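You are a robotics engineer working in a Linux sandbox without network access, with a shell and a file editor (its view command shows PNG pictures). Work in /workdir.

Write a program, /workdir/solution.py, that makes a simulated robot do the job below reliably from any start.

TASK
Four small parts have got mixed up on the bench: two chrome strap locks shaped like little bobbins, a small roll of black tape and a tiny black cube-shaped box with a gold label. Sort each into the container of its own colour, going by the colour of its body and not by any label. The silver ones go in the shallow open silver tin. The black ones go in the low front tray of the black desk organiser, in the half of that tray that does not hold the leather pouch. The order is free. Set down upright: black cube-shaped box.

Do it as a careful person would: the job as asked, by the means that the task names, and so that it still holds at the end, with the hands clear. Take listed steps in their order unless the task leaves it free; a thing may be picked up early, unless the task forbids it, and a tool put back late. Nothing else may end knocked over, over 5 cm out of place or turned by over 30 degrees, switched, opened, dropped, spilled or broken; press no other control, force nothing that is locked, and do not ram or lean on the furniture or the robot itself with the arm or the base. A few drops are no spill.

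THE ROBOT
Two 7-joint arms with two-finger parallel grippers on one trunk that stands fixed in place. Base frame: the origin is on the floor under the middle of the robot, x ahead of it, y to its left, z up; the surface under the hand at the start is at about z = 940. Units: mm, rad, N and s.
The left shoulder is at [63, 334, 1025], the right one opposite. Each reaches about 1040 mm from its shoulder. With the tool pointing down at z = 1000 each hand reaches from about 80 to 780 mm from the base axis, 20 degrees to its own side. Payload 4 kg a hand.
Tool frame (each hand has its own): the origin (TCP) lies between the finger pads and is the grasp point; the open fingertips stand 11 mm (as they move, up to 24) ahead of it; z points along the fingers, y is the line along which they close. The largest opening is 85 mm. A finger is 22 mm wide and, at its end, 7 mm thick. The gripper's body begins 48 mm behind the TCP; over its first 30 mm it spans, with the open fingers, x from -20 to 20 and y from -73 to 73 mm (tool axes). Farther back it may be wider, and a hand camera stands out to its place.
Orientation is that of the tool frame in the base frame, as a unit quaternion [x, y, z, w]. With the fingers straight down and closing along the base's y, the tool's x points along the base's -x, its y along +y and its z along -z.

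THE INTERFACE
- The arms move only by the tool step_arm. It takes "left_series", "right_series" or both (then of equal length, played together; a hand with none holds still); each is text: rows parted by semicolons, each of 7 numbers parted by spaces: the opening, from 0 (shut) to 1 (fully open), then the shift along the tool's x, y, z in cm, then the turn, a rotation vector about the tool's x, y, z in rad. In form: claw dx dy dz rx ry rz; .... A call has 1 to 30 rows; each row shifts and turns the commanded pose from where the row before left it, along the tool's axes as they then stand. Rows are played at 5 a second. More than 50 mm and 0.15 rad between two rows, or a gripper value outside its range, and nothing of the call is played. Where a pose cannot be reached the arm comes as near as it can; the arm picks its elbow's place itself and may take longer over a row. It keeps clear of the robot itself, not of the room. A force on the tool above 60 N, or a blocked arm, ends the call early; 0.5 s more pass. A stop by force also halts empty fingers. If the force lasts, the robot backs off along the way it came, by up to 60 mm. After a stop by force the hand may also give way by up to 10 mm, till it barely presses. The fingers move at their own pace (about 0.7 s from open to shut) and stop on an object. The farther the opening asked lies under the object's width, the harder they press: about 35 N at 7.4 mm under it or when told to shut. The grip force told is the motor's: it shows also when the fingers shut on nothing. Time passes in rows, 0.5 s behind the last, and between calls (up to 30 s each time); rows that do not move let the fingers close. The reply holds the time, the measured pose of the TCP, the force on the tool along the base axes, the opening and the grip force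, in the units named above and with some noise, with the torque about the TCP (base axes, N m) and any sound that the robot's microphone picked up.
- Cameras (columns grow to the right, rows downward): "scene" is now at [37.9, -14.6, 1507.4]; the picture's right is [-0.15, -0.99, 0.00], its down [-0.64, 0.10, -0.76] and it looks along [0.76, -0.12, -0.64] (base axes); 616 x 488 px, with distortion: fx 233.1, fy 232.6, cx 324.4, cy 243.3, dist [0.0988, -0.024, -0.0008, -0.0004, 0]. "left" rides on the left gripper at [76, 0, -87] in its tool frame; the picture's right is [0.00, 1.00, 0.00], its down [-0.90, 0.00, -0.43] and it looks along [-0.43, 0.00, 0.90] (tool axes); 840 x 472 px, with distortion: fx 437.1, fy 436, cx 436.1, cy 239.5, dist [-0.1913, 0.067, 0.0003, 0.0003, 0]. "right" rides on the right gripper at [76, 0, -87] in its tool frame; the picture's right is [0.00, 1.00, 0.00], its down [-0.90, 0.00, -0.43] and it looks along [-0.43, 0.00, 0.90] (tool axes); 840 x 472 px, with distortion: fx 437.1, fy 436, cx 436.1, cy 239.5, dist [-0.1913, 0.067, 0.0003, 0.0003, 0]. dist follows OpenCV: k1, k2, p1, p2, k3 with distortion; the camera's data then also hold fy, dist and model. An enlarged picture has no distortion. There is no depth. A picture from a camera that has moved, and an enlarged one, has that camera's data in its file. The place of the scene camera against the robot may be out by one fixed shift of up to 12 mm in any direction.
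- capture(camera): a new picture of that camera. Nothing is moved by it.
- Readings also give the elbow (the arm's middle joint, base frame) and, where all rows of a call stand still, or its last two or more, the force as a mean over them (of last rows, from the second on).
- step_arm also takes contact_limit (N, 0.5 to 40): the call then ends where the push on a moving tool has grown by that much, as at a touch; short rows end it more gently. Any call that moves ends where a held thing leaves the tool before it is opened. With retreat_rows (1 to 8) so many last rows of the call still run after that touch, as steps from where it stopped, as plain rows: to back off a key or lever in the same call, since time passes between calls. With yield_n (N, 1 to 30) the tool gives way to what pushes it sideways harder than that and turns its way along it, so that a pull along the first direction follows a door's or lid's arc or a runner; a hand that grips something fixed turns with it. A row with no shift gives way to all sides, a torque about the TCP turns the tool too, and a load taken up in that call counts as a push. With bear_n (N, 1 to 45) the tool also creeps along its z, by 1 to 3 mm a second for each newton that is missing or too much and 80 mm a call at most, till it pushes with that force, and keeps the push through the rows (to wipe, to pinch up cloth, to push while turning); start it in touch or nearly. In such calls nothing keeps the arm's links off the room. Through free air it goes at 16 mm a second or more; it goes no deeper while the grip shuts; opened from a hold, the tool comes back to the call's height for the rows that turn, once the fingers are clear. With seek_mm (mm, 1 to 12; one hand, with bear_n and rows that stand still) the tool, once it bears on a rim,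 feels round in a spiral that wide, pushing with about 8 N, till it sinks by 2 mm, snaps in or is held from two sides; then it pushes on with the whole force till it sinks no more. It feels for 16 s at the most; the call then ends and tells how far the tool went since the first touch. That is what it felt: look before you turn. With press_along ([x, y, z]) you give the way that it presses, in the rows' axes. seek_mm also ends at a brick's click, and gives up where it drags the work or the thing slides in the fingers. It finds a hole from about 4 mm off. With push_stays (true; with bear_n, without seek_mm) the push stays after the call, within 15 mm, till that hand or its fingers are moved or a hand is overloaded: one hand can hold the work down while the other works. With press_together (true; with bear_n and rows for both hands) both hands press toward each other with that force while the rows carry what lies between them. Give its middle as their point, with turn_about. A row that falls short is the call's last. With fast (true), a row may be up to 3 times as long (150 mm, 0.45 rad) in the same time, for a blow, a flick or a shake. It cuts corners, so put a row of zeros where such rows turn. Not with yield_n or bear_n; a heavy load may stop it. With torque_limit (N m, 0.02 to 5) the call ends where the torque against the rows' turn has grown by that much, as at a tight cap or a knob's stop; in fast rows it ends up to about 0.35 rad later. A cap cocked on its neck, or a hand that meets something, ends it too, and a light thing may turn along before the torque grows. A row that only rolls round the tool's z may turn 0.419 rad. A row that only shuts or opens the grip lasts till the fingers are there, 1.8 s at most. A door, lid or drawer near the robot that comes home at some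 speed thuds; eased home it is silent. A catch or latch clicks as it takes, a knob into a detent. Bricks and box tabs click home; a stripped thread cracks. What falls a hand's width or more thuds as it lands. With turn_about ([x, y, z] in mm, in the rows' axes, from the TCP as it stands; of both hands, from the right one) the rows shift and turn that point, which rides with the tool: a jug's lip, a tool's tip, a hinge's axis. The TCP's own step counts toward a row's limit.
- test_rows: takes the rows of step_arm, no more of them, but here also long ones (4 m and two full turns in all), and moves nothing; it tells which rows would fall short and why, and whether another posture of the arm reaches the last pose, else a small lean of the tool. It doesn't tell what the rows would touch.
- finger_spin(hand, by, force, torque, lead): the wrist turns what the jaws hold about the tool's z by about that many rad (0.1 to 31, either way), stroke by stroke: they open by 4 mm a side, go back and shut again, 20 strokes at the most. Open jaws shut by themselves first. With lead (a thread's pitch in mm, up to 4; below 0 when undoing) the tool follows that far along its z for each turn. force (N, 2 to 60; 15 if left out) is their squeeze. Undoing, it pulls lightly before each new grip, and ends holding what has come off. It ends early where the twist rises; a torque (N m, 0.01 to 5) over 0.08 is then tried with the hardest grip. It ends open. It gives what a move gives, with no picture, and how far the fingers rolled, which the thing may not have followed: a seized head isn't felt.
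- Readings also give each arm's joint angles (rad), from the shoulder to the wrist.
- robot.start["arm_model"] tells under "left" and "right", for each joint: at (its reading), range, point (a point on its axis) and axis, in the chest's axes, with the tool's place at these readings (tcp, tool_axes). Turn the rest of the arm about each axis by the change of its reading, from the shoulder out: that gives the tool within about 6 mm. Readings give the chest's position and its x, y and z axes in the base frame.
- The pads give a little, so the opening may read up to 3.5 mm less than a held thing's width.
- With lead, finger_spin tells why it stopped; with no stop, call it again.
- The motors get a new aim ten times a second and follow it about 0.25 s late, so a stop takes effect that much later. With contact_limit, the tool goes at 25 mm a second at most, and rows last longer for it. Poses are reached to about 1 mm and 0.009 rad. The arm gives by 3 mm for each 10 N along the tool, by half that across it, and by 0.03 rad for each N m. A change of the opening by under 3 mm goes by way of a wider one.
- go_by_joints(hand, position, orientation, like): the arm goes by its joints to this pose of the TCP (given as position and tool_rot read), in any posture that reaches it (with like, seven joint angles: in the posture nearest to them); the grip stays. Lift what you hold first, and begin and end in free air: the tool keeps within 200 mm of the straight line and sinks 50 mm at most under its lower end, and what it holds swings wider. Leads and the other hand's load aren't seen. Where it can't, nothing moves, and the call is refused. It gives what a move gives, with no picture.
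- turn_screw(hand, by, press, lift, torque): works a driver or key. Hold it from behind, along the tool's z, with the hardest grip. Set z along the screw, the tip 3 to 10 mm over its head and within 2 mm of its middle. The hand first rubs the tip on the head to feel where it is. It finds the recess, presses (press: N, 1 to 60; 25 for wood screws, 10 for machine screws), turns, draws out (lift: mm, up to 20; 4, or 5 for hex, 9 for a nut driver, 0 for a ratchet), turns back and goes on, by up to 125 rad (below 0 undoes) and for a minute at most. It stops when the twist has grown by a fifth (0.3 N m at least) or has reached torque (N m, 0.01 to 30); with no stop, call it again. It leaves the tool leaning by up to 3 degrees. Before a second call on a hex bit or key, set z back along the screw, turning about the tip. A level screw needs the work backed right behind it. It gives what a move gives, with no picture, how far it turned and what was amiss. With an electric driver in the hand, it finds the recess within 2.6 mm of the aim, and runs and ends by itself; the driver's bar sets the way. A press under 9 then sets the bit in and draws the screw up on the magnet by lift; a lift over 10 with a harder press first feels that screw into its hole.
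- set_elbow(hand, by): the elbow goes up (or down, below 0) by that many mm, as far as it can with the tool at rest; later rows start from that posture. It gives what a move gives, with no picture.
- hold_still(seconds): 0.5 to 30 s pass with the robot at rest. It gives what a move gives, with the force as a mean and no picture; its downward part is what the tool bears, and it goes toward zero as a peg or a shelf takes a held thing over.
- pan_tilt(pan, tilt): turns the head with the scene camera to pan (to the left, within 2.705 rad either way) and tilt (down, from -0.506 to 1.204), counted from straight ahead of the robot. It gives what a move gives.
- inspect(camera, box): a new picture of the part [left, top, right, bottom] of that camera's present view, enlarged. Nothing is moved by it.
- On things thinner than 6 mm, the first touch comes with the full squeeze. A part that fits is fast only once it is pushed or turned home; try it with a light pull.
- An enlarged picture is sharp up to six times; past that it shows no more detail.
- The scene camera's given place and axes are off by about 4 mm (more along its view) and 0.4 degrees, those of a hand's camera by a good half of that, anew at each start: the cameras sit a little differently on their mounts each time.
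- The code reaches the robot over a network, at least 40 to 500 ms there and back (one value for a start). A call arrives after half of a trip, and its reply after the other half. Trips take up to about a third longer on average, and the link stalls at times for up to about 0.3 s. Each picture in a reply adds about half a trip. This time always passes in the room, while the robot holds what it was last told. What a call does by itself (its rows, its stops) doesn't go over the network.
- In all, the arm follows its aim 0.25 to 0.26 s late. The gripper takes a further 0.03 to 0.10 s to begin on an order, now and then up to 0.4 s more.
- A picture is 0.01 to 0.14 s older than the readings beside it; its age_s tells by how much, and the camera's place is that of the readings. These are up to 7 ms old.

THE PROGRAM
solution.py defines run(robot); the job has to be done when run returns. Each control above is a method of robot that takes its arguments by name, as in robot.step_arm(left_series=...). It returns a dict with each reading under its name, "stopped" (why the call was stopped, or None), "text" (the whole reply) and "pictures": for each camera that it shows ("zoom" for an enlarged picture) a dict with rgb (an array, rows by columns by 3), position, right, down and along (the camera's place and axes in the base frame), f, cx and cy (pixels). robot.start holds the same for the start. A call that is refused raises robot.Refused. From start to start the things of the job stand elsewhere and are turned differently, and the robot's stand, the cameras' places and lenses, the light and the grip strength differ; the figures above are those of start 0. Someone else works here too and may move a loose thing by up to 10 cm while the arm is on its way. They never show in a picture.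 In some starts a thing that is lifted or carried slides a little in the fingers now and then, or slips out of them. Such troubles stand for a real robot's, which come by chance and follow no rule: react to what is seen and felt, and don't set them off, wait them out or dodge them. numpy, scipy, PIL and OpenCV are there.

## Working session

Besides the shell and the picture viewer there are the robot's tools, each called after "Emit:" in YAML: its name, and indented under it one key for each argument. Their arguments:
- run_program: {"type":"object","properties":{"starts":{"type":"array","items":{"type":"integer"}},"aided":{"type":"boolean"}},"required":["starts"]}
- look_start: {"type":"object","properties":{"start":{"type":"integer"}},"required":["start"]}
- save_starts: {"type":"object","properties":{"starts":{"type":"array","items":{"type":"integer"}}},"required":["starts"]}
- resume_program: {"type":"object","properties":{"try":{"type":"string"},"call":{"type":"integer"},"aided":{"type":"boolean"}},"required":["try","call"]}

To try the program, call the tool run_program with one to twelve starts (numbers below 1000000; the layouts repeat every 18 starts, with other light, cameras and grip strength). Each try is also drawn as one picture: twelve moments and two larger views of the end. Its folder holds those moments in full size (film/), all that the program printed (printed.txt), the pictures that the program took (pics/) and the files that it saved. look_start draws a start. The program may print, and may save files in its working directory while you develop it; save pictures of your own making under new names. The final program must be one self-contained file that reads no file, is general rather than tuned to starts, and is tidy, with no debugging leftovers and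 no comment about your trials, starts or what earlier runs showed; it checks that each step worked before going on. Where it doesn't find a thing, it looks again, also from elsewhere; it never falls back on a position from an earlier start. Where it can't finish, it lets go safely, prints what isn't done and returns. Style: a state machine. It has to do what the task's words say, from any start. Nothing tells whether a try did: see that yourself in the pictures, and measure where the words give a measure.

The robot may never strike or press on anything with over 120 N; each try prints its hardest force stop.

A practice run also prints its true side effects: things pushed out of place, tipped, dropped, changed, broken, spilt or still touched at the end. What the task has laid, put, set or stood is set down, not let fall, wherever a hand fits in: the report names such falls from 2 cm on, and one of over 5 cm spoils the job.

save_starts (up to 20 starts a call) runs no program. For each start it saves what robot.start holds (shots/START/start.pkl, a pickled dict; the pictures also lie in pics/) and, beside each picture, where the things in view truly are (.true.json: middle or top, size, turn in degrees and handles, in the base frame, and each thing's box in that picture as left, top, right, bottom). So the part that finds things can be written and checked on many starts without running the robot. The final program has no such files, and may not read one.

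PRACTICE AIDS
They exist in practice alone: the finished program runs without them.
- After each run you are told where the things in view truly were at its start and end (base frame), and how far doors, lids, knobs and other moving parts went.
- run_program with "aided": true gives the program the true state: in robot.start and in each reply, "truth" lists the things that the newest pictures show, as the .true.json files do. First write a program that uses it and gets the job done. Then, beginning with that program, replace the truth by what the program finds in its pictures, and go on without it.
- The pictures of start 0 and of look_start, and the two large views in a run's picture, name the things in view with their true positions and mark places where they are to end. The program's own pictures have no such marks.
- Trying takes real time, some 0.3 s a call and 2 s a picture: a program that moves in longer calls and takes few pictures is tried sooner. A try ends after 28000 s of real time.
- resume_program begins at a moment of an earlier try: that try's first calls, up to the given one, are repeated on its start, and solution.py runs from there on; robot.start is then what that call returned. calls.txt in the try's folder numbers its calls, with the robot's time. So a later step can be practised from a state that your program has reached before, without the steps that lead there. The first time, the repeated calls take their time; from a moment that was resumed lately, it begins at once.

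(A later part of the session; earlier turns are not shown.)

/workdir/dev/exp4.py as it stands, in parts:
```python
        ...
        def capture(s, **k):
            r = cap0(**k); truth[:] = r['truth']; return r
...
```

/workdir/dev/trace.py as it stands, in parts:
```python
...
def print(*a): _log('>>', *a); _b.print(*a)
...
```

View /workdir/runs/036_start169/film.png

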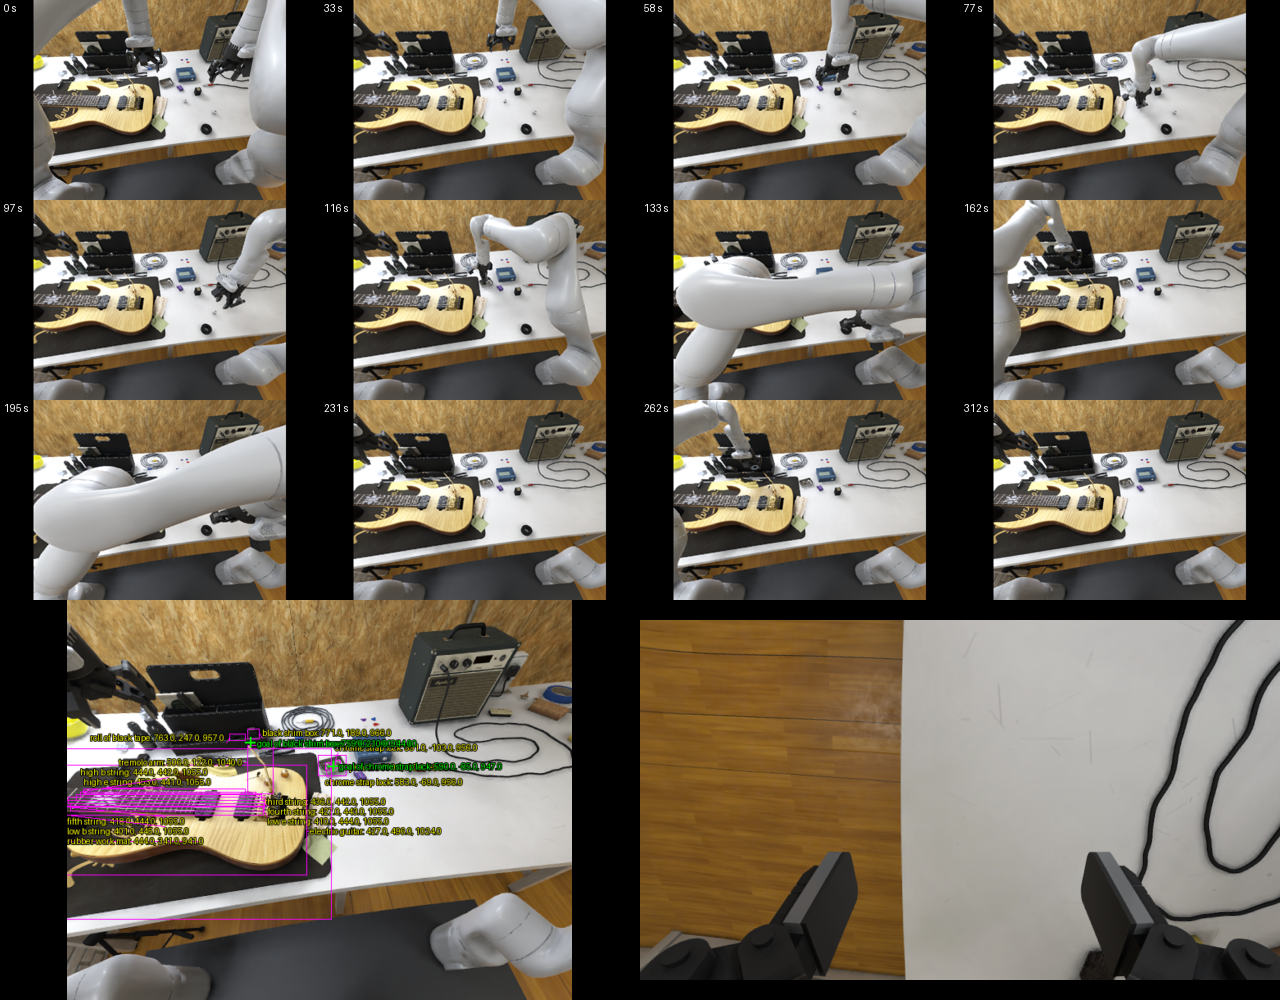

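```bash
cd /workdir; cat /tmp/probe.py; cat dev/trace.py; cat dev/mk.sh; cat dev/sheet.py; ls runs/036_start169/pics | head -100 | tr '\n' ' '; cat src/b_see.py | sed -n 1,140p
```

```text
def run(robot):
    for cam in ('scene', 'left'):
        t = robot.capture(camera=cam).get('truth') or []
        t = t.get('things', t) if isinstance(t, dict) else t
        print(cam, [x.get('now') for x in t if isinstance(x, dict) and 'tremolo' in x.get('name', '')])


# ======== development trace (not part of the final program)
import builtins as _b, time as _t
_LOG = open('log.txt', 'w')
def _log(*a): _b.print(*a, file=_LOG, flush=True)
def print(*a): _log('>>', *a); _b.print(*a)
def _p(p): return f'{np.round(p.at).astype(int)} y{np.degrees(p.yaw):.0f} l{np.degrees(p.lean):.0f}'
def _f(f): return f and f'{f.shape.kind}{"(lying)" * f.shape.lying} {f.score:.2f} {np.round(f.at, 1)} {np.degrees(f.yaw):.0f}'
_n = [0]
_read0 = Arm._read
def _read(s, reply, y):
    _read0(s, reply, y); s.reply = reply
Arm._read = _read
def _wrap_arm(name):
    f = getattr(Arm, name)
    def g(s, *a, **k):
        try:
            r = f(s, *a, **k); return r
        finally:
            R = s.reply
            goal = _p(a[-1]) if a and isinstance(a[-1], Pose) else a
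            _log(f"    {name} {s.side} t={R['time']} goal {goal} at {_p(s.pose)} w {s.width} g {R[s.side + '_gripper_force']} F {R[s.side + '_contact_force']} q {np.round(R[s.side + '_joint angles'], 2)} {(R.get('stopped') or '')[:90]}")
    setattr(Arm, name, g)
for _name in ('move', 'swing', 'grip'): _wrap_arm(_name)
_look0 = Arm.look
_POSES = []
def _look(s):
    import json
    _n[0] += 1; _POSES.append([list(s.pose.at), s.pose.yaw, s.pose.lean, s.width, bool(s.holds)]); json.dump(_POSES, open('poses.json', 'w'))
    _log(f'    look #{_n[0]}'); return _look0(s)
Arm.look = _look
def _wrap_state(name):
    f = getattr(Job, name)
    def g(s):
        _log(name.upper()); t0 = _t.process_time()
        r = f(s)
        sc = s.scene
        if name == 'verify' or name == 'search' and r is State.CHOOSE: _log('  ->', _f(s.part.find), s.part.done, 'tin', _f(sc.tin))
        if name == 'survey': _log('  tin', _f(sc.tin), '|', ' | '.join(f'{_f(p.find)} {p.done}' for p in sc.parts), f'cpu {_t.process_time() - t0:.0f}')
        if name == 'find_tray': _log('  tray', _f(sc.tray), sc.free_side)
        if name in ('choose', 'approach', 'check_tin') and s.transfer: T = s.transfer; _log('  ', T.arm.side, T.goal, _f(T.source), 'grasp', _p(T.grasp), 'release', _p(T.release))
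        return r
    setattr(Job, name, g)
for _s in State: _wrap_state(_s.name.lower())
#!/bin/bash
cd /workdir; cat src/*.py "$@" > solution.py; python3 -c "import ast;ast.parse(open('solution.py').read())" && wc -l solution.py
import sys,glob,os
from PIL import Image, ImageDraw
run,first,count=sys.argv[1],int(sys.argv[2]),int(sys.argv[3])
fs=[f for f in sorted(glob.glob(f'/workdir/runs/{run}/pics/*.png')) if not os.path.basename(f).startswith('000')][first:first+count]
W,H=520,292
im=Image.new('RGB',(W*3,H*((len(fs)+2)//3)))
for i,f in enumerate(fs):
    p=Image.open(f).resize((W,H)); ImageDraw.Draw(p).text((5,5),os.path.basename(f),fill='red'); im.paste(p,(i%3*W,i//3*H))
im.save(sys.argv[4] if len(sys.argv)>4 else '/tmp/m.png')
000_left.json 000_left.png 000_right.json 000_right.png 000_scene.json 000_scene.png 002_left.json 002_left.png 005_left.json 005_left.png 009_right.json 009_right.png 011_right.json 011_right.png 013_right.json 013_right.png 016_right.json 016_right.png 019_right.json 019_right.png 021_right.json 021_right.png 024_right.json 024_right.png 026_right.json 026_right.png 029_right.json 029_right.png 031_right.json 031_right.png 034_right.json 034_right.png 036_right.json 036_right.png 042_right.json 042_right.png 045_right.json 045_right.png 052_right.json 052_right.png 055_right.json 055_right.png 057_right.json 057_right.png 063_right.json 063_right.png 066_right.json 066_right.png 073_right.json 073_right.png 079_left.json 079_left.png 081_left.json 081_left.png 117_left.json 117_left.png 119_left.json 119_left.png 121_left.json 121_left.png 123_left.json 123_left.png 126_left.json 126_left.png 128_left.json 128_left.png 136_left.json 136_left.png 138_left.json 138_left.png 140_left.json 140_left.png 143_left.json 143_left.png 145_left.json 145_left.png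 147_left.json 147_left.png 158_left.json 158_left.png 161_left.json 161_left.png 163_left.json 163_left.png 174_left.json 174_left.png # ---------------------------------------------------------------- seeing

class View:
    """A hand camera's picture, freed of distortion, and the layers that the scores read.

    clear:  1 where the picture shows the room, 0 outside it and on the hand or its load
    tone:   log brightness, 0 on the bare bench
    warmth: log of red over blue, 0 on the bare bench
    tint:   strength of any colour
    busy:   strength of fine detail
    """

    def __init__(self, picture, hand, opening, loaded):
        axes = np.array([picture['right'], picture['down'], picture['along']], float)
        self.eye, self.along, self.f = np.array(picture['position'], float), axes[2], picture['f']
        lens = np.array([[self.f, 0, picture['cx']], [0, picture['fy'], picture['cy']], [0, 0, 1]])
        rgb = np.asarray(picture['rgb'], np.float32)
        height, width = rgb.shape[:2]
        wider = lens + [[0, 0, width // 10], [0, 0, height // 10], [0, 0, 0]]
        maps = cv2.initUndistortRectifyMap(lens, np.array(picture['dist'], float), None, wider,
                                           (width + width // 5, height + height // 5), cv2.CV_32FC1)
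        self.matrix = wider @ np.c_[axes, -axes @ self.eye]
        self.clear = cv2.remap(np.ones((height, width), np.float32), *maps, cv2.INTER_NEAREST)
        self._hide_hand(hand, opening, loaded)

        rgb = self._blur(cv2.remap(rgb, *maps, cv2.INTER_LINEAR, borderMode=cv2.BORDER_REPLICATE), 0.8)
        logs = np.log(rgb / self._bench_colour(rgb) + 0.04).astype(np.float32)
        self.tone = logs.mean(2)
        self.warmth = logs[..., 0] - logs[..., 2]
        self.tint = np.ptp(self._blur(logs, 1.5), axis=2)
        self.busy = self._blur(abs(self.tone - self._blur(self.tone, 2)), 1.2)
        self._edges = {}

    @staticmethod
    def _blur(layer, sigma):
        return cv2.GaussianBlur(layer, (0, 0), sigma)

    def _hide_hand(self, hand, opening, loaded):
        gap = opening / 2
        pad = block((-12, 12), (gap - 1, gap + 13), (-14, tip_ahead(opening) + 1))
        links = np.vstack([block((-12, 12), (gap, gap + 20), [-2]),
                           block((-17, 17), (gap - 1, gap + 35), [-22]),
                           block((-20, 20), (gap / 2, 64), [-48])])
        solids = [solid * [1, side, 1] for solid in (pad, links) for side in (1, -1)]
        if loaded:
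            solids.append(block((-gap - 4, gap + 4), (-gap - 4, gap + 4), (0, 52)))
        for solid in solids:
            hull = cv2.convexHull(self.project(hand.at + solid @ hand.axes.T))
            cv2.fillConvexPoly(self.clear, hull.astype(np.int32), 0)

    def _bench_colour(self, rgb):
        """The bench is the light, colourless part of the picture."""
        pixels = rgb[self.clear > 0][::17]
        colour = np.ptp(pixels, axis=1) / (pixels.mean(1) + 1)
        grey = pixels[colour <= max(0.27, np.percentile(colour, 20))]
        return np.median(grey[grey.mean(1) >= 0.55 * np.percentile(grey.mean(1), 95)], axis=0) + 1

    def project(self, points):
        seen = points @ self.matrix[:, :3].T + self.matrix[:, 3]
        return (seen[..., :2] / np.maximum(seen[..., 2:], 1)).astype(np.float32)

    @staticmethod
    def read(layer, pixels):
        """A layer's values at a table of pixel places."""
        return cv2.remap(layer, pixels.astype(np.float32), None, cv2.INTER_LINEAR)

    def slant(self, points):
        """Tangent of the angle between the line of sight and the vertical."""
        offset = points - self.eye
        return np.hypot(offset[..., 0], offset[..., 1]) / -offset[..., 2]

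    def loop(self, points):
        """Pixel places and outward normals of a level loop."""
        return self._with_normals(self.project(points), (1, -1))

    def outline(self, points, count):
        """Pixel places and outward normals along the silhouette of a convex solid."""
        return self._with_normals(spaced(cv2.convexHull(self.project(points))[:, 0], count), (-1, 1))

    @staticmethod
    def _with_normals(pixels, handed):
        normals = (np.roll(pixels, 1, 0) - np.roll(pixels, -1, 0))[:, ::-1] * handed
        return pixels, normals / (np.hypot(*normals.T)[:, None] + 1e-6)

    def aligned(self, pixels, normals, blur, faint):
        """1 where a clear edge has these normals, 0 where there is none, -1 where one crosses."""
        blur = max(round(blur), 0.7)
        if blur not in self._edges:
            gx, gy = (cv2.Sobel(self.tone, -1, *order, scale=1 / 8) for order in ((1, 0), (0, 1)))
            self._edges[blur] = self._blur(np.dstack([gx * gx - gy * gy, 2 * gx * gy, gx * gx + gy * gy]), blur)
        straight, diagonal, strength = np.moveaxis(self.read(self._edges[blur], pixels), -1, 0)
        x, y = normals.T
        return (straight * (x * x - y * y) + diagonal * 2 * x * y) / (strength + faint ** 2)

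    def bare(self, pixels):
        """1 where the picture shows bare bench."""
        return (ramp(self.read(self.tone, pixels), -1.1, -0.7) * ramp(self.read(self.tint, pixels), 0.3, 0.15)
                * ramp(self.read(self.busy, pixels), 0.05, 0.02))


# A score tells, from 0 to 1, how well a model fits a view. It takes the model's pieces in the
# base frame, and tries them at many shifts (in pixels) at once. `px` is the size of a
# millimetre in pixels; `slack` is how many millimetres an edge may be off.

def saturate(value, half):
    value = np.maximum(value, 0)
    return value / (value + half)


def mean_seen(values, seen, least):
    """Mean over the points in view; it falls off when less than the share `least` is in view."""
    return (values * seen).sum(1) / np.maximum(seen.sum(1), least * seen.shape[1])


def all_round(values, seen, least, sectors=8):
    """Like mean_seen, but low unless all stretches of the outline agree."""
    values, seen = (a.reshape(len(a), sectors, -1).mean(2) for a in (values * seen, seen))
    missing = np.sqrt(mean_seen((1 - values / (seen + 1e-3)) ** 2, seen, 0.01))
    return np.maximum(1 - missing, 0) * ramp(seen.mean(1), least - 0.25, least)


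def surroundings(view, pieces, shifts, px):
    """The share of bare bench just outside a model's silhouette."""
    pixels, normals = view.outline(np.vstack(pieces), 24)
    near, far = (pixels + normals * (gap * px + 3) + shifts for gap in (2, 6))
    even = ramp(abs(view.read(view.tone, near) - view.read(view.tone, far)), 0.45, 0.2)
    grey = ramp(view.read(view.tint, near), 0.3, 0.15)
    return mean_seen(view.bare(far) * even * grey, view.read(view.clear, near) * view.read(view.clear, far), 0.4)


def edge_score(view, pieces, shifts, px, slack):
    """Edges along level loops, whatever lies behind them."""
    pixels, normals = map(np.vstack, zip(*map(view.loop, pieces)))
    pixels = pixels + shifts
    return all_round(view.aligned(pixels, normals, slack * px / 3, 0.02), view.read(view.clear, pixels), 0.8)


def face_score(view, pieces, shifts, px, slack):
    """A rim round a plain black face, even where it lies on something as dark."""
    rim, face = pieces
```

```bash
cd /workdir; cp solution.py /workdir/dev/final_036.py; cat > solution.py <<'E'
def run(robot):
    s = robot.start
    print({k: s[k] for k in s if k.startswith('left') or k in ('stopped','time')})
    for cam in ('left', 'scene'):
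        t = robot.capture(camera=cam).get('truth') or []
        t = t.get('things', t) if isinstance(t, dict) else t
        for x in t:
            if isinstance(x, dict) and any(k in x.get('name', '') for k in ('tape', 'organiser', 'spanner', 'key')):
                print(cam, {k: v for k, v in x.items() if k not in ('box',)})
    robot.inspect(camera='scene', box=[130, 90, 330, 250])
E
```

```text
(no output)
```

Emit:
resume_program:
  try: "036_start169"
  call: 69
  aided: true

```text
start 169: the program ran to its end; ended at 149 s after 3 calls; force stops 0; side effects: tape roll is still touched; picture: runs/037_start169/film.png
truly, at the start (base frame, mm): chrome strap lock middle [413.0, -178.0, 952.0], turned 159.0 degrees; pick tin middle [590.0, -85.0, 950.0], turned 104.0 degrees; chrome strap lock middle [314.0, -318.0, 952.0], turned -79.0 degrees; roll of black tape middle [229.0, -239.0, 949.0], turned 58.0 degrees; organiser front tray top [766.0, 210.0, 944.0], turned 0.0 degrees; black shim box middle [470.0, -270.0, 959.0], turned 0.0 degrees; first string fine tuner middle [431.0, 81.0, 1011.0], turned to -0.0 degrees (shut -900.0, open 900.0); tremolo arm middle [506.0, 122.0, 1040.0], turned to 0.1 degrees (shut 0.0, open -100.0); second string fine tuner middle [420.0, 82.0, 1010.0], turned to -0.0 degrees (shut -900.0, open 900.0); third string fine tuner middle [410.0, 84.0, 1010.0], turned to -0.0 degrees (shut -900.0, open 900.0); fourth string fine tuner middle [399.0, 85.0, 1010.0], turned to -0.0 degrees (shut -900.0, open 900.0); guitar tone knob middle [519.0, 68.0, 1004.0], turned to 300.0 degrees (shut 0.0, open 300.0); fifth string fine tuner middle [389.0, 86.0, 1010.0], turned to -0.0 degrees (shut -900.0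, open 900.0); guitar volume knob middle [485.0, 114.0, 1009.0], turned to 0.0 degrees (shut 0.0, open 300.0); sixth string fine tuner middle [378.0, 87.0, 1010.0], turned to -0.0 degrees (shut -900.0, open 900.0); seventh string fine tuner middle [368.0, 88.0, 1011.0], turned to -0.0 degrees (shut -900.0, open 900.0)
truly, at the end (base frame, mm): chrome strap lock middle [591.0, -103.0, 956.0], turned 140.0 degrees; pick tin middle [590.0, -85.0, 950.0], turned 104.0 degrees; chrome strap lock middle [583.0, -69.0, 956.0], turned -79.0 degrees; roll of black tape middle [703.0, 244.0, 1001.0], turned 63.0 degrees; organiser front tray top [766.0, 210.0, 944.0], turned 0.0 degrees; black shim box middle [470.0, -270.0, 959.0], turned 0.0 degrees; bronze hex key middle [712.0, 284.0, 966.0], turned -128.0 degrees; small clear bag middle [714.0, 290.0, 945.0], turned 0.0 degrees; black cross screwdriver middle [659.0, 285.0, 954.0], turned 78.0 degrees; gold truss rod key middle [773.0, 266.0, 946.0], turned 85.0 degrees; black desk organiser middle [806.0, 293.0, 1053.0], turned 0.0 degrees; black fret polishing stick middle [824.0, 338.0, 1030.0], turned 90.0 degrees; black pliers middle [695.0, 106.0, 945.0], turned -90.0 degrees; pliers handle middle [717.0, 98.0, 945.0], turned to -0.0 degrees (shut 0.0, open 25.0); yellow polishing cloth middle [624.0, 380.0, 952.0], its own corners [[588.0, 528.0, 946.0], [589.0, 231.0, 945.0], [645.0, 256.0, 961.0], [673.0, 534.0, 946.0]], 80% lying open; black leather pouch middle [762.0, 403.0, 976.0], turned 90.0 degrees
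truly, parts that move: first string fine tuner turns from -900 (shut) to 900 (open) degrees: -0 at the start, -0 to -0 on the way, -0 at the end; tremolo arm turns from 0 (shut) to -100 (open) degrees: 0.1 at the start, 0.1 to 0.1 on the way, 0.1 at the end; second string fine tuner turns from -900 (shut) to 900 (open) degrees: -0 at the start, -0 to -0 on the way, -0 at the end; third string fine tuner turns from -900 (shut) to 900 (open) degrees: -0 at the start, -0 to -0 on the way, -0 at the end; fourth string fine tuner turns from -900 (shut) to 900 (open) degrees: -0 at the start, -0 to -0 on the way, -0 at the end; guitar tone knob turns from 0 (shut) to 300 (open) degrees: 300 at the start, 300 to 300 on the way, 300 at the end; fifth string fine tuner turns from -900 (shut) to 900 (open) degrees: -0 at the start, -0 to -0 on the way, -0 at the end; guitar volume knob turns from 0 (shut) to 300 (open) degrees: 0 at the start, 0 to 0 on the way, 0 at the end
{'stopped': None, 'time': 147.7, 'left_position': [703.2, 243.0, 1030.1], 'left_tool_rot': [-0.002, 0.993, -0.001, 0.121], 'left_contact_force': [0.0, -0.5, -0.2], 'left_ft_torque': [0.07, 0.01, -0.01], 'left_gripper_width': 49.2, 'left_gripper_force': 29.8, 'left_joint angles': [-0.101, 0.74, -0.599, 0.958, 0.48, 1.314, 2.745], 'left_elbow': [339.3, 365.7, 1337.2], "left joints allow a turn about the tool's z of": [0.349, -6.283]}
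left {'name': 'roll of black tape', 'centre': [703.0, 244.0, 1001.0], 'size': [50.0, 50.0, 18.0], 'yaw': 63.0, 'tilt': 1, 'foot_top_z': [992.0, 1011.0]}
left {'name': 'organiser front tray', 'top': [766.0, 210.0, 944.0], 'size': [56.0, 130.0], 'yaw': 0.0}
left {'name': 'bronze hex key', 'centre': [712.0, 284.0, 966.0], 'size': [90.0, 20.0, 4.0], 'yaw': -128.0, 'tilt': 32, 'foot_top_z': [940.0, 991.0]}
left {'name': 'gold truss rod key', 'centre': [773.0, 266.0, 946.0], 'size': [188.0, 15.0, 4.0], 'yaw': 85.0, 'tilt': 0, 'foot_top_z': [944.0, 948.0]}
left {'name': 'chrome socket spanner', 'centre': [825.0, 253.0, 998.0], 'size': [115.0, 18.0, 18.0], 'yaw': 90.0, 'tilt': 90, 'foot_top_z': [942.0, 1054.0]}
left {'name': 'black desk organiser', 'centre': [806.0, 293.0, 1053.0], 'size': [151.0, 316.0, 227.0], 'yaw': 0.0, 'tilt': 0, 'foot_top_z': [940.0, 1167.0]}
scene {'name': 'roll of black tape', 'centre': [703.0, 244.0, 1001.0], 'size': [50.0, 50.0, 18.0], 'yaw': 63.0, 'tilt': 1, 'foot_top_z': [991.0, 1010.0]}
scene {'name': 'organiser front tray', 'top': [766.0, 210.0, 944.0], 'size': [56.0, 130.0], 'yaw': 0.0}
scene {'name': 'bronze hex key', 'centre': [712.0, 284.0, 966.0], 'size': [90.0, 20.0, 4.0], 'yaw': -128.0, 'tilt': 32, 'foot_top_z': [940.0, 991.0]}
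scene {'name': 'gold truss rod key', 'centre': [773.0, 266.0, 946.0], 'size': [188.0, 15.0, 4.0], 'yaw': 85.0, 'tilt': 0, 'foot_top_z': [944.0, 948.0]}
scene {'name': 'black desk organiser', 'centre': [806.0, 293.0, 1053.0], 'size': [151.0, 316.0, 227.0], 'yaw': 0.0, 'tilt': 0, 'foot_top_z': [940.0, 1167.0]}
```

```bash
cd /workdir; ls runs/037_start169/pics; python3 - <<'E'
from PIL import Image
import glob
fs=sorted(glob.glob('runs/037_start169/pics/*.png'))
print(fs)
ims=[Image.open(f) for f in fs if not f.split('/')[-1].startswith('000')]
W=sum(i.width for i in ims[:1])+ims[-1].width
m=Image.new('RGB',(1680,950))
m.paste(ims[0],(0,0)); m.paste(ims[-1].resize((600,480)),(840,0))
m.paste(Image.open('runs/036_start169/pics/005_left.png'),(0,476))
m.paste(Image.open('runs/036_start169/pics/081_left.png'),(840,480))
m.save('/tmp/m.png')
E
```

```text
088_left.json
088_left.png
089_scene.json
089_scene.png
090_zoom.json
090_zoom.png
['runs/037_start169/pics/088_left.png', 'runs/037_start169/pics/089_scene.png', 'runs/037_start169/pics/090_zoom.png']
```

View /tmp/m.png

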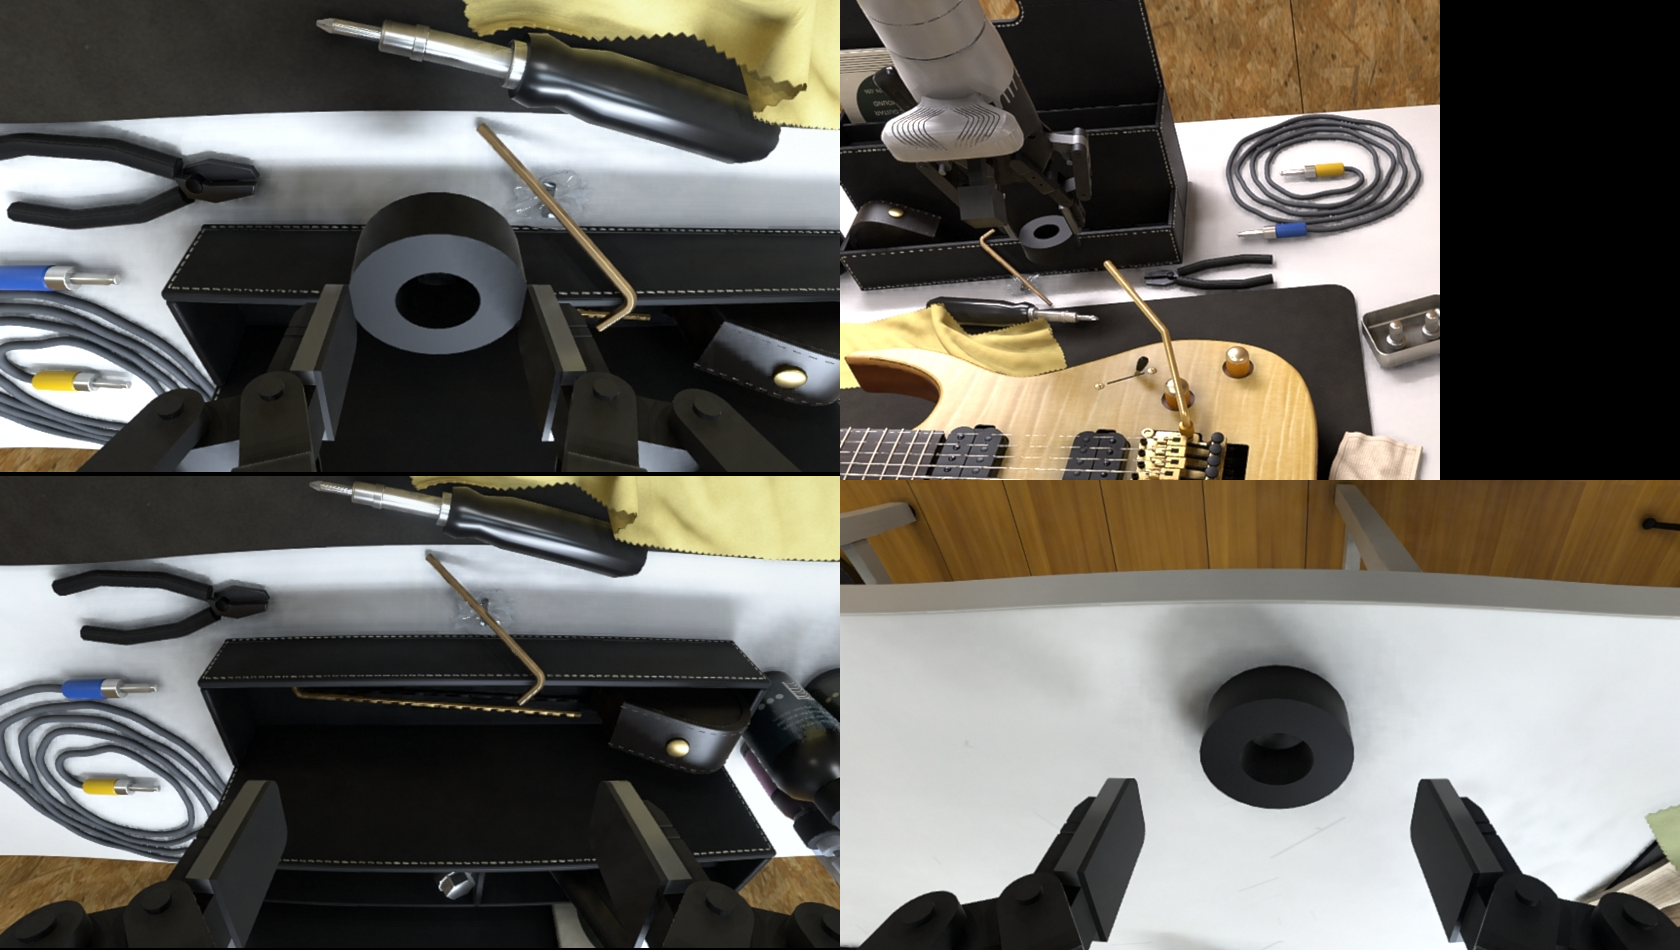

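Emit:
resume_program:
  try: "036_start169"
  call: 70
  aided: true

```text
start 169: the program ran to its end; ended at 155 s after 3 calls; force stops 0; side effects: tape roll is still touched; picture: runs/038_start169/film.png
truly, at the start (base frame, mm): chrome strap lock middle [413.0, -178.0, 952.0], turned 159.0 degrees; pick tin middle [590.0, -85.0, 950.0], turned 104.0 degrees; chrome strap lock middle [314.0, -318.0, 952.0], turned -79.0 degrees; roll of black tape middle [229.0, -239.0, 949.0], turned 58.0 degrees; organiser front tray top [766.0, 210.0, 944.0], turned 0.0 degrees; black shim box middle [470.0, -270.0, 959.0], turned 0.0 degrees; first string fine tuner middle [431.0, 81.0, 1011.0], turned to -0.0 degrees (shut -900.0, open 900.0); tremolo arm middle [506.0, 122.0, 1040.0], turned to 0.1 degrees (shut 0.0, open -100.0); second string fine tuner middle [420.0, 82.0, 1010.0], turned to -0.0 degrees (shut -900.0, open 900.0); third string fine tuner middle [410.0, 84.0, 1010.0], turned to -0.0 degrees (shut -900.0, open 900.0); fourth string fine tuner middle [399.0, 85.0, 1010.0], turned to -0.0 degrees (shut -900.0, open 900.0); guitar tone knob middle [519.0, 68.0, 1004.0], turned to 300.0 degrees (shut 0.0, open 300.0); fifth string fine tuner middle [389.0, 86.0, 1010.0], turned to -0.0 degrees (shut -900.0, open 900.0); guitar volume knob middle [485.0, 114.0, 1009.0], turned to 0.0 degrees (shut 0.0, open 300.0); sixth string fine tuner middle [378.0, 87.0, 1010.0], turned to -0.0 degrees (shut -900.0, open 900.0); seventh string fine tuner middle [368.0, 88.0, 1011.0], turned to -0.0 degrees (shut -900.0, open 900.0)
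truly, at the end (base frame, mm): chrome strap lock middle [591.0, -103.0, 956.0], turned 140.0 degrees; pick tin middle [590.0, -85.0, 950.0], turned 104.0 degrees; chrome strap lock middle [583.0, -69.0, 956.0], turned -79.0 degrees; roll of black tape middle [764.0, 243.0, 970.0], turned 62.0 degrees; organiser front tray top [766.0, 210.0, 944.0], turned 0.0 degrees; black shim box middle [470.0, -270.0, 959.0], turned 0.0 degrees; black truss rod key middle [764.0, 269.0, 946.0], turned 87.0 degrees; gold truss rod key middle [773.0, 266.0, 946.0], turned 85.0 degrees; bronze hex key middle [712.0, 284.0, 966.0], turned -128.0 degrees; small clear bag middle [714.0, 290.0, 945.0], turned 0.0 degrees; black desk organiser middle [806.0, 293.0, 1053.0], turned 0.0 degrees; black fret polishing stick middle [824.0, 338.0, 1030.0], turned 90.0 degrees; black cross screwdriver middle [659.0, 285.0, 954.0], turned 78.0 degrees; pliers handle middle [717.0, 98.0, 945.0], turned to -0.0 degrees (shut 0.0, open 25.0); black leather pouch middle [762.0, 403.0, 976.0], turned 90.0 degrees; black pliers middle [695.0, 106.0, 945.0], turned -90.0 degrees
truly, parts that move: first string fine tuner turns from -900 (shut) to 900 (open) degrees: -0 at the start, -0 to -0 on the way, -0 at the end; tremolo arm turns from 0 (shut) to -100 (open) degrees: 0.1 at the start, 0.1 to 0.1 on the way, 0.1 at the end; second string fine tuner turns from -900 (shut) to 900 (open) degrees: -0 at the start, -0 to -0 on the way, -0 at the end; third string fine tuner turns from -900 (shut) to 900 (open) degrees: -0 at the start, -0 to -0 on the way, -0 at the end; fourth string fine tuner turns from -900 (shut) to 900 (open) degrees: -0 at the start, -0 to -0 on the way, -0 at the end; guitar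 tone knob turns from 0 (shut) to 300 (open) degrees: 300 at the start, 300 to 300 on the way, 300 at the end; fifth string fine tuner turns from -900 (shut) to 900 (open) degrees: -0 at the start, -0 to -0 on the way, -0 at the end; guitar volume knob turns from 0 (shut) to 300 (open) degrees: 0 at the start, 0 to 0 on the way, 0 at the end
{'stopped': None, 'time': 152.9, 'left_position': [763.2, 243.5, 987.6], 'left_tool_rot': [-0.003, 0.992, 0.0, 0.124], 'left_contact_force': [0.1, 0.1, -0.3], 'left_ft_torque': [0.01, 0.02, -0.03], 'left_gripper_width': 49.6, 'left_gripper_force': 29.9, 'left_joint angles': [-0.038, 0.916, -0.559, 0.733, 0.515, 1.339, 2.801], 'left_elbow': [391.3, 349.7, 1283.2], "left joints allow a turn about the tool's z of": [0.349, -6.283]}
left {'name': 'roll of black tape', 'centre': [763.0, 243.0, 970.0], 'size': [50.0, 50.0, 18.0], 'yaw': 62.0, 'tilt': 0, 'foot_top_z': [961.0, 979.0]}
left {'name': 'black truss rod key', 'centre': [764.0, 269.0, 946.0], 'size': [183.0, 15.0, 4.0], 'yaw': 87.0, 'tilt': 0, 'foot_top_z': [944.0, 948.0]}
left {'name': 'gold truss rod key', 'centre': [773.0, 266.0, 946.0], 'size': [188.0, 15.0, 4.0], 'yaw': 85.0, 'tilt': 0, 'foot_top_z': [944.0, 948.0]}
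left {'name': 'chrome socket spanner', 'centre': [825.0, 253.0, 998.0], 'size': [115.0, 18.0, 18.0], 'yaw': 90.0, 'tilt': 90, 'foot_top_z': [942.0, 1054.0]}
left {'name': 'bronze hex key', 'centre': [712.0, 284.0, 966.0], 'size': [90.0, 20.0, 4.0], 'yaw': -128.0, 'tilt': 32, 'foot_top_z': [940.0, 991.0]}
left {'name': 'black desk organiser', 'centre': [806.0, 293.0, 1053.0], 'size': [151.0, 316.0, 227.0], 'yaw': 0.0, 'tilt': 0, 'foot_top_z': [940.0, 1167.0]}
scene {'name': 'roll of black tape', 'centre': [764.0, 243.0, 970.0], 'size': [50.0, 50.0, 18.0], 'yaw': 62.0, 'tilt': 0, 'foot_top_z': [961.0, 979.0]}
scene {'name': 'organiser front tray', 'top': [766.0, 210.0, 944.0], 'size': [56.0, 130.0], 'yaw': 0.0}
scene {'name': 'black truss rod key', 'centre': [764.0, 269.0, 946.0], 'size': [183.0, 15.0, 4.0], 'yaw': 87.0, 'tilt': 0, 'foot_top_z': [944.0, 948.0]}
scene {'name': 'gold truss rod key', 'centre': [773.0, 266.0, 946.0], 'size': [188.0, 15.0, 4.0], 'yaw': 85.0, 'tilt': 0, 'foot_top_z': [944.0, 948.0]}
scene {'name': 'bronze hex key', 'centre': [712.0, 284.0, 966.0], 'size': [90.0, 20.0, 4.0], 'yaw': -128.0, 'tilt': 32, 'foot_top_z': [940.0, 991.0]}
scene {'name': 'black desk organiser', 'centre': [806.0, 293.0, 1053.0], 'size': [151.0, 316.0, 227.0], 'yaw': 0.0, 'tilt': 0, 'foot_top_z': [940.0, 1167.0]}
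```

Emit:
resume_program:
  try: "036_start169"
  call: 84
  aided: true

```text
start 169: the program ran to its end; ended at 182 s after 3 calls; force stops 0; side effects: tape roll is still touched; picture: runs/039_start169/film.png
truly, at the start (base frame, mm): chrome strap lock middle [413.0, -178.0, 952.0], turned 159.0 degrees; pick tin middle [590.0, -85.0, 950.0], turned 104.0 degrees; chrome strap lock middle [314.0, -318.0, 952.0], turned -79.0 degrees; roll of black tape middle [229.0, -239.0, 949.0], turned 58.0 degrees; organiser front tray top [766.0, 210.0, 944.0], turned 0.0 degrees; black shim box middle [470.0, -270.0, 959.0], turned 0.0 degrees; first string fine tuner middle [431.0, 81.0, 1011.0], turned to -0.0 degrees (shut -900.0, open 900.0); tremolo arm middle [506.0, 122.0, 1040.0], turned to 0.1 degrees (shut 0.0, open -100.0); second string fine tuner middle [420.0, 82.0, 1010.0], turned to -0.0 degrees (shut -900.0, open 900.0); third string fine tuner middle [410.0, 84.0, 1010.0], turned to -0.0 degrees (shut -900.0, open 900.0); fourth string fine tuner middle [399.0, 85.0, 1010.0], turned to -0.0 degrees (shut -900.0, open 900.0); guitar tone knob middle [519.0, 68.0, 1004.0], turned to 300.0 degrees (shut 0.0, open 300.0); fifth string fine tuner middle [389.0, 86.0, 1010.0], turned to -0.0 degrees (shut -900.0, open 900.0); guitar volume knob middle [485.0, 114.0, 1009.0], turned to 0.0 degrees (shut 0.0, open 300.0); sixth string fine tuner middle [378.0, 87.0, 1010.0], turned to -0.0 degrees (shut -900.0, open 900.0); seventh string fine tuner middle [368.0, 88.0, 1011.0], turned to -0.0 degrees (shut -900.0, open 900.0)
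truly, at the end (base frame, mm): chrome strap lock middle [591.0, -103.0, 956.0], turned 140.0 degrees; pick tin middle [590.0, -85.0, 950.0], turned 104.0 degrees; chrome strap lock middle [583.0, -69.0, 956.0], turned -79.0 degrees; roll of black tape middle [763.0, 239.0, 999.0], turned 59.0 degrees; organiser front tray top [766.0, 210.0, 944.0], turned 0.0 degrees; black shim box middle [470.0, -270.0, 959.0], turned 0.0 degrees; black truss rod key middle [764.0, 268.0, 946.0], turned 87.0 degrees; gold truss rod key middle [773.0, 266.0, 946.0], turned 85.0 degrees; bronze hex key middle [712.0, 284.0, 966.0], turned -128.0 degrees; black desk organiser middle [806.0, 293.0, 1053.0], turned 0.0 degrees; small clear bag middle [714.0, 290.0, 945.0], turned 0.0 degrees; black fret polishing stick middle [824.0, 338.0, 1030.0], turned 90.0 degrees; black cross screwdriver middle [659.0, 285.0, 954.0], turned 78.0 degrees; pliers handle middle [717.0, 98.0, 945.0], turned to -0.0 degrees (shut 0.0, open 25.0); black leather pouch middle [762.0, 403.0, 976.0], turned 90.0 degrees; black fret wire case lid middle [825.0, 399.0, 1029.0], turned 0.0 degrees
truly, parts that move: first string fine tuner turns from -900 (shut) to 900 (open) degrees: -0 at the start, -0 to -0 on the way, -0 at the end; tremolo arm turns from 0 (shut) to -100 (open) degrees: 0.1 at the start, 0.1 to 0.1 on the way, 0.1 at the end; second string fine tuner turns from -900 (shut) to 900 (open) degrees: -0 at the start, -0 to -0 on the way, -0 at the end; third string fine tuner turns from -900 (shut) to 900 (open) degrees: -0 at the start, -0 to -0 on the way, -0 at the end; fourth string fine tuner turns from -900 (shut) to 900 (open) degrees: -0 at the start, -0 to -0 on the way, -0 at the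 end; guitar tone knob turns from 0 (shut) to 300 (open) degrees: 300 at the start, 300 to 300 on the way, 300 at the end; fifth string fine tuner turns from -900 (shut) to 900 (open) degrees: -0 at the start, -0 to -0 on the way, -0 at the end; guitar volume knob turns from 0 (shut) to 300 (open) degrees: 0 at the start, 0 to 0 on the way, 0 at the end
{'stopped': None, 'time': 179.8, 'left_position': [762.3, 238.8, 1015.6], 'left_tool_rot': [-0.002, 0.993, -0.001, 0.122], 'left_contact_force': [0.1, 0.1, -0.3], 'left_mean force': [0.13, 0.15, -0.61], 'left_ft_torque': [0.0, 0.01, 0.0], 'left_gripper_width': 49.7, 'left_gripper_force': 29.6, 'left_joint angles': [-0.007, 0.913, -0.543, 0.635, 0.496, 1.428, 2.829], 'left_elbow': [390.4, 338.3, 1285.0], "left joints allow a turn about the tool's z of": [0.175, -6.283]}
left {'name': 'roll of black tape', 'centre': [763.0, 239.0, 999.0], 'size': [50.0, 50.0, 18.0], 'yaw': 59.0, 'tilt': 3, 'foot_top_z': [989.0, 1010.0]}
left {'name': 'organiser front tray', 'top': [766.0, 210.0, 944.0], 'size': [56.0, 130.0], 'yaw': 0.0}
left {'name': 'chrome socket spanner', 'centre': [825.0, 252.0, 998.0], 'size': [115.0, 18.0, 18.0], 'yaw': 90.0, 'tilt': 90, 'foot_top_z': [942.0, 1054.0]}
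left {'name': 'black truss rod key', 'centre': [764.0, 268.0, 946.0], 'size': [183.0, 15.0, 4.0], 'yaw': 87.0, 'tilt': 0, 'foot_top_z': [944.0, 948.0]}
left {'name': 'gold truss rod key', 'centre': [773.0, 266.0, 946.0], 'size': [188.0, 15.0, 4.0], 'yaw': 85.0, 'tilt': 0, 'foot_top_z': [944.0, 948.0]}
left {'name': 'bronze hex key', 'centre': [712.0, 284.0, 966.0], 'size': [90.0, 20.0, 4.0], 'yaw': -128.0, 'tilt': 32, 'foot_top_z': [940.0, 991.0]}
left {'name': 'black desk organiser', 'centre': [806.0, 293.0, 1053.0], 'size': [151.0, 316.0, 227.0], 'yaw': 0.0, 'tilt': 0, 'foot_top_z': [940.0, 1167.0]}
scene {'name': 'roll of black tape', 'centre': [763.0, 239.0, 999.0], 'size': [50.0, 50.0, 18.0], 'yaw': 59.0, 'tilt': 3, 'foot_top_z': [988.0, 1010.0]}
scene {'name': 'organiser front tray', 'top': [766.0, 210.0, 944.0], 'size': [56.0, 130.0], 'yaw': 0.0}
scene {'name': 'black truss rod key', 'centre': [764.0, 268.0, 946.0], 'size': [183.0, 15.0, 4.0], 'yaw': 87.0, 'tilt': 0, 'foot_top_z': [944.0, 948.0]}
scene {'name': 'gold truss rod key', 'centre': [773.0, 266.0, 946.0], 'size': [188.0, 15.0, 4.0], 'yaw': 85.0, 'tilt': 0, 'foot_top_z': [944.0, 948.0]}
scene {'name': 'bronze hex key', 'centre': [712.0, 284.0, 966.0], 'size': [90.0, 20.0, 4.0], 'yaw': -128.0, 'tilt': 32, 'foot_top_z': [940.0, 991.0]}
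scene {'name': 'black desk organiser', 'centre': [806.0, 293.0, 1053.0], 'size': [151.0, 316.0, 227.0], 'yaw': 0.0, 'tilt': 0, 'foot_top_z': [940.0, 1167.0]}
```

```bash
cd /workdir; python3 - <<'E'
from PIL import Image
import glob
m=Image.new('RGB',(1440,960))
for k,r in enumerate(('038','039')):
    fs=sorted(glob.glob(f'runs/{r}_start169/pics/*.png'))
    ims=[Image.open(f) for f in fs if not f.split('/')[-1].startswith('000')]
    m.paste(ims[0],(0,480*k)); m.paste(ims[-1].resize((600,480)),(840,480*k))
m.save('/tmp/m.png')
E
tail -22 runs/039_start169/calls.txt; ls runs/036_start169/film
```

```text
66 138.3 s step_arm
67 139.8 s step_arm
68 141.6 s step_arm
69 147.7 s step_arm
70 152.9 s step_arm
71 155.9 s step_arm
72 157.3 s step_arm
73 160.2 s step_arm
74 161.8 s step_arm
75 163.4 s step_arm
76 165.4 s step_arm
77 166.5 s step_arm
78 169.5 s step_arm
79 171.1 s step_arm
80 172.6 s step_arm
81 175.8 s step_arm
82 177.2 s step_arm
83 178.7 s step_arm
84 179.8 s step_arm
85 180.1 s capture
86 180.6 s capture
87 181.2 s inspect
00_0s.png
01_33s.png
02_58s.png
03_77s.png
04_97s.png
05_116s.png
06_133s.png
07_162s.png
08_195s.png
09_231s.png
10_262s.png
11_312s.png
```

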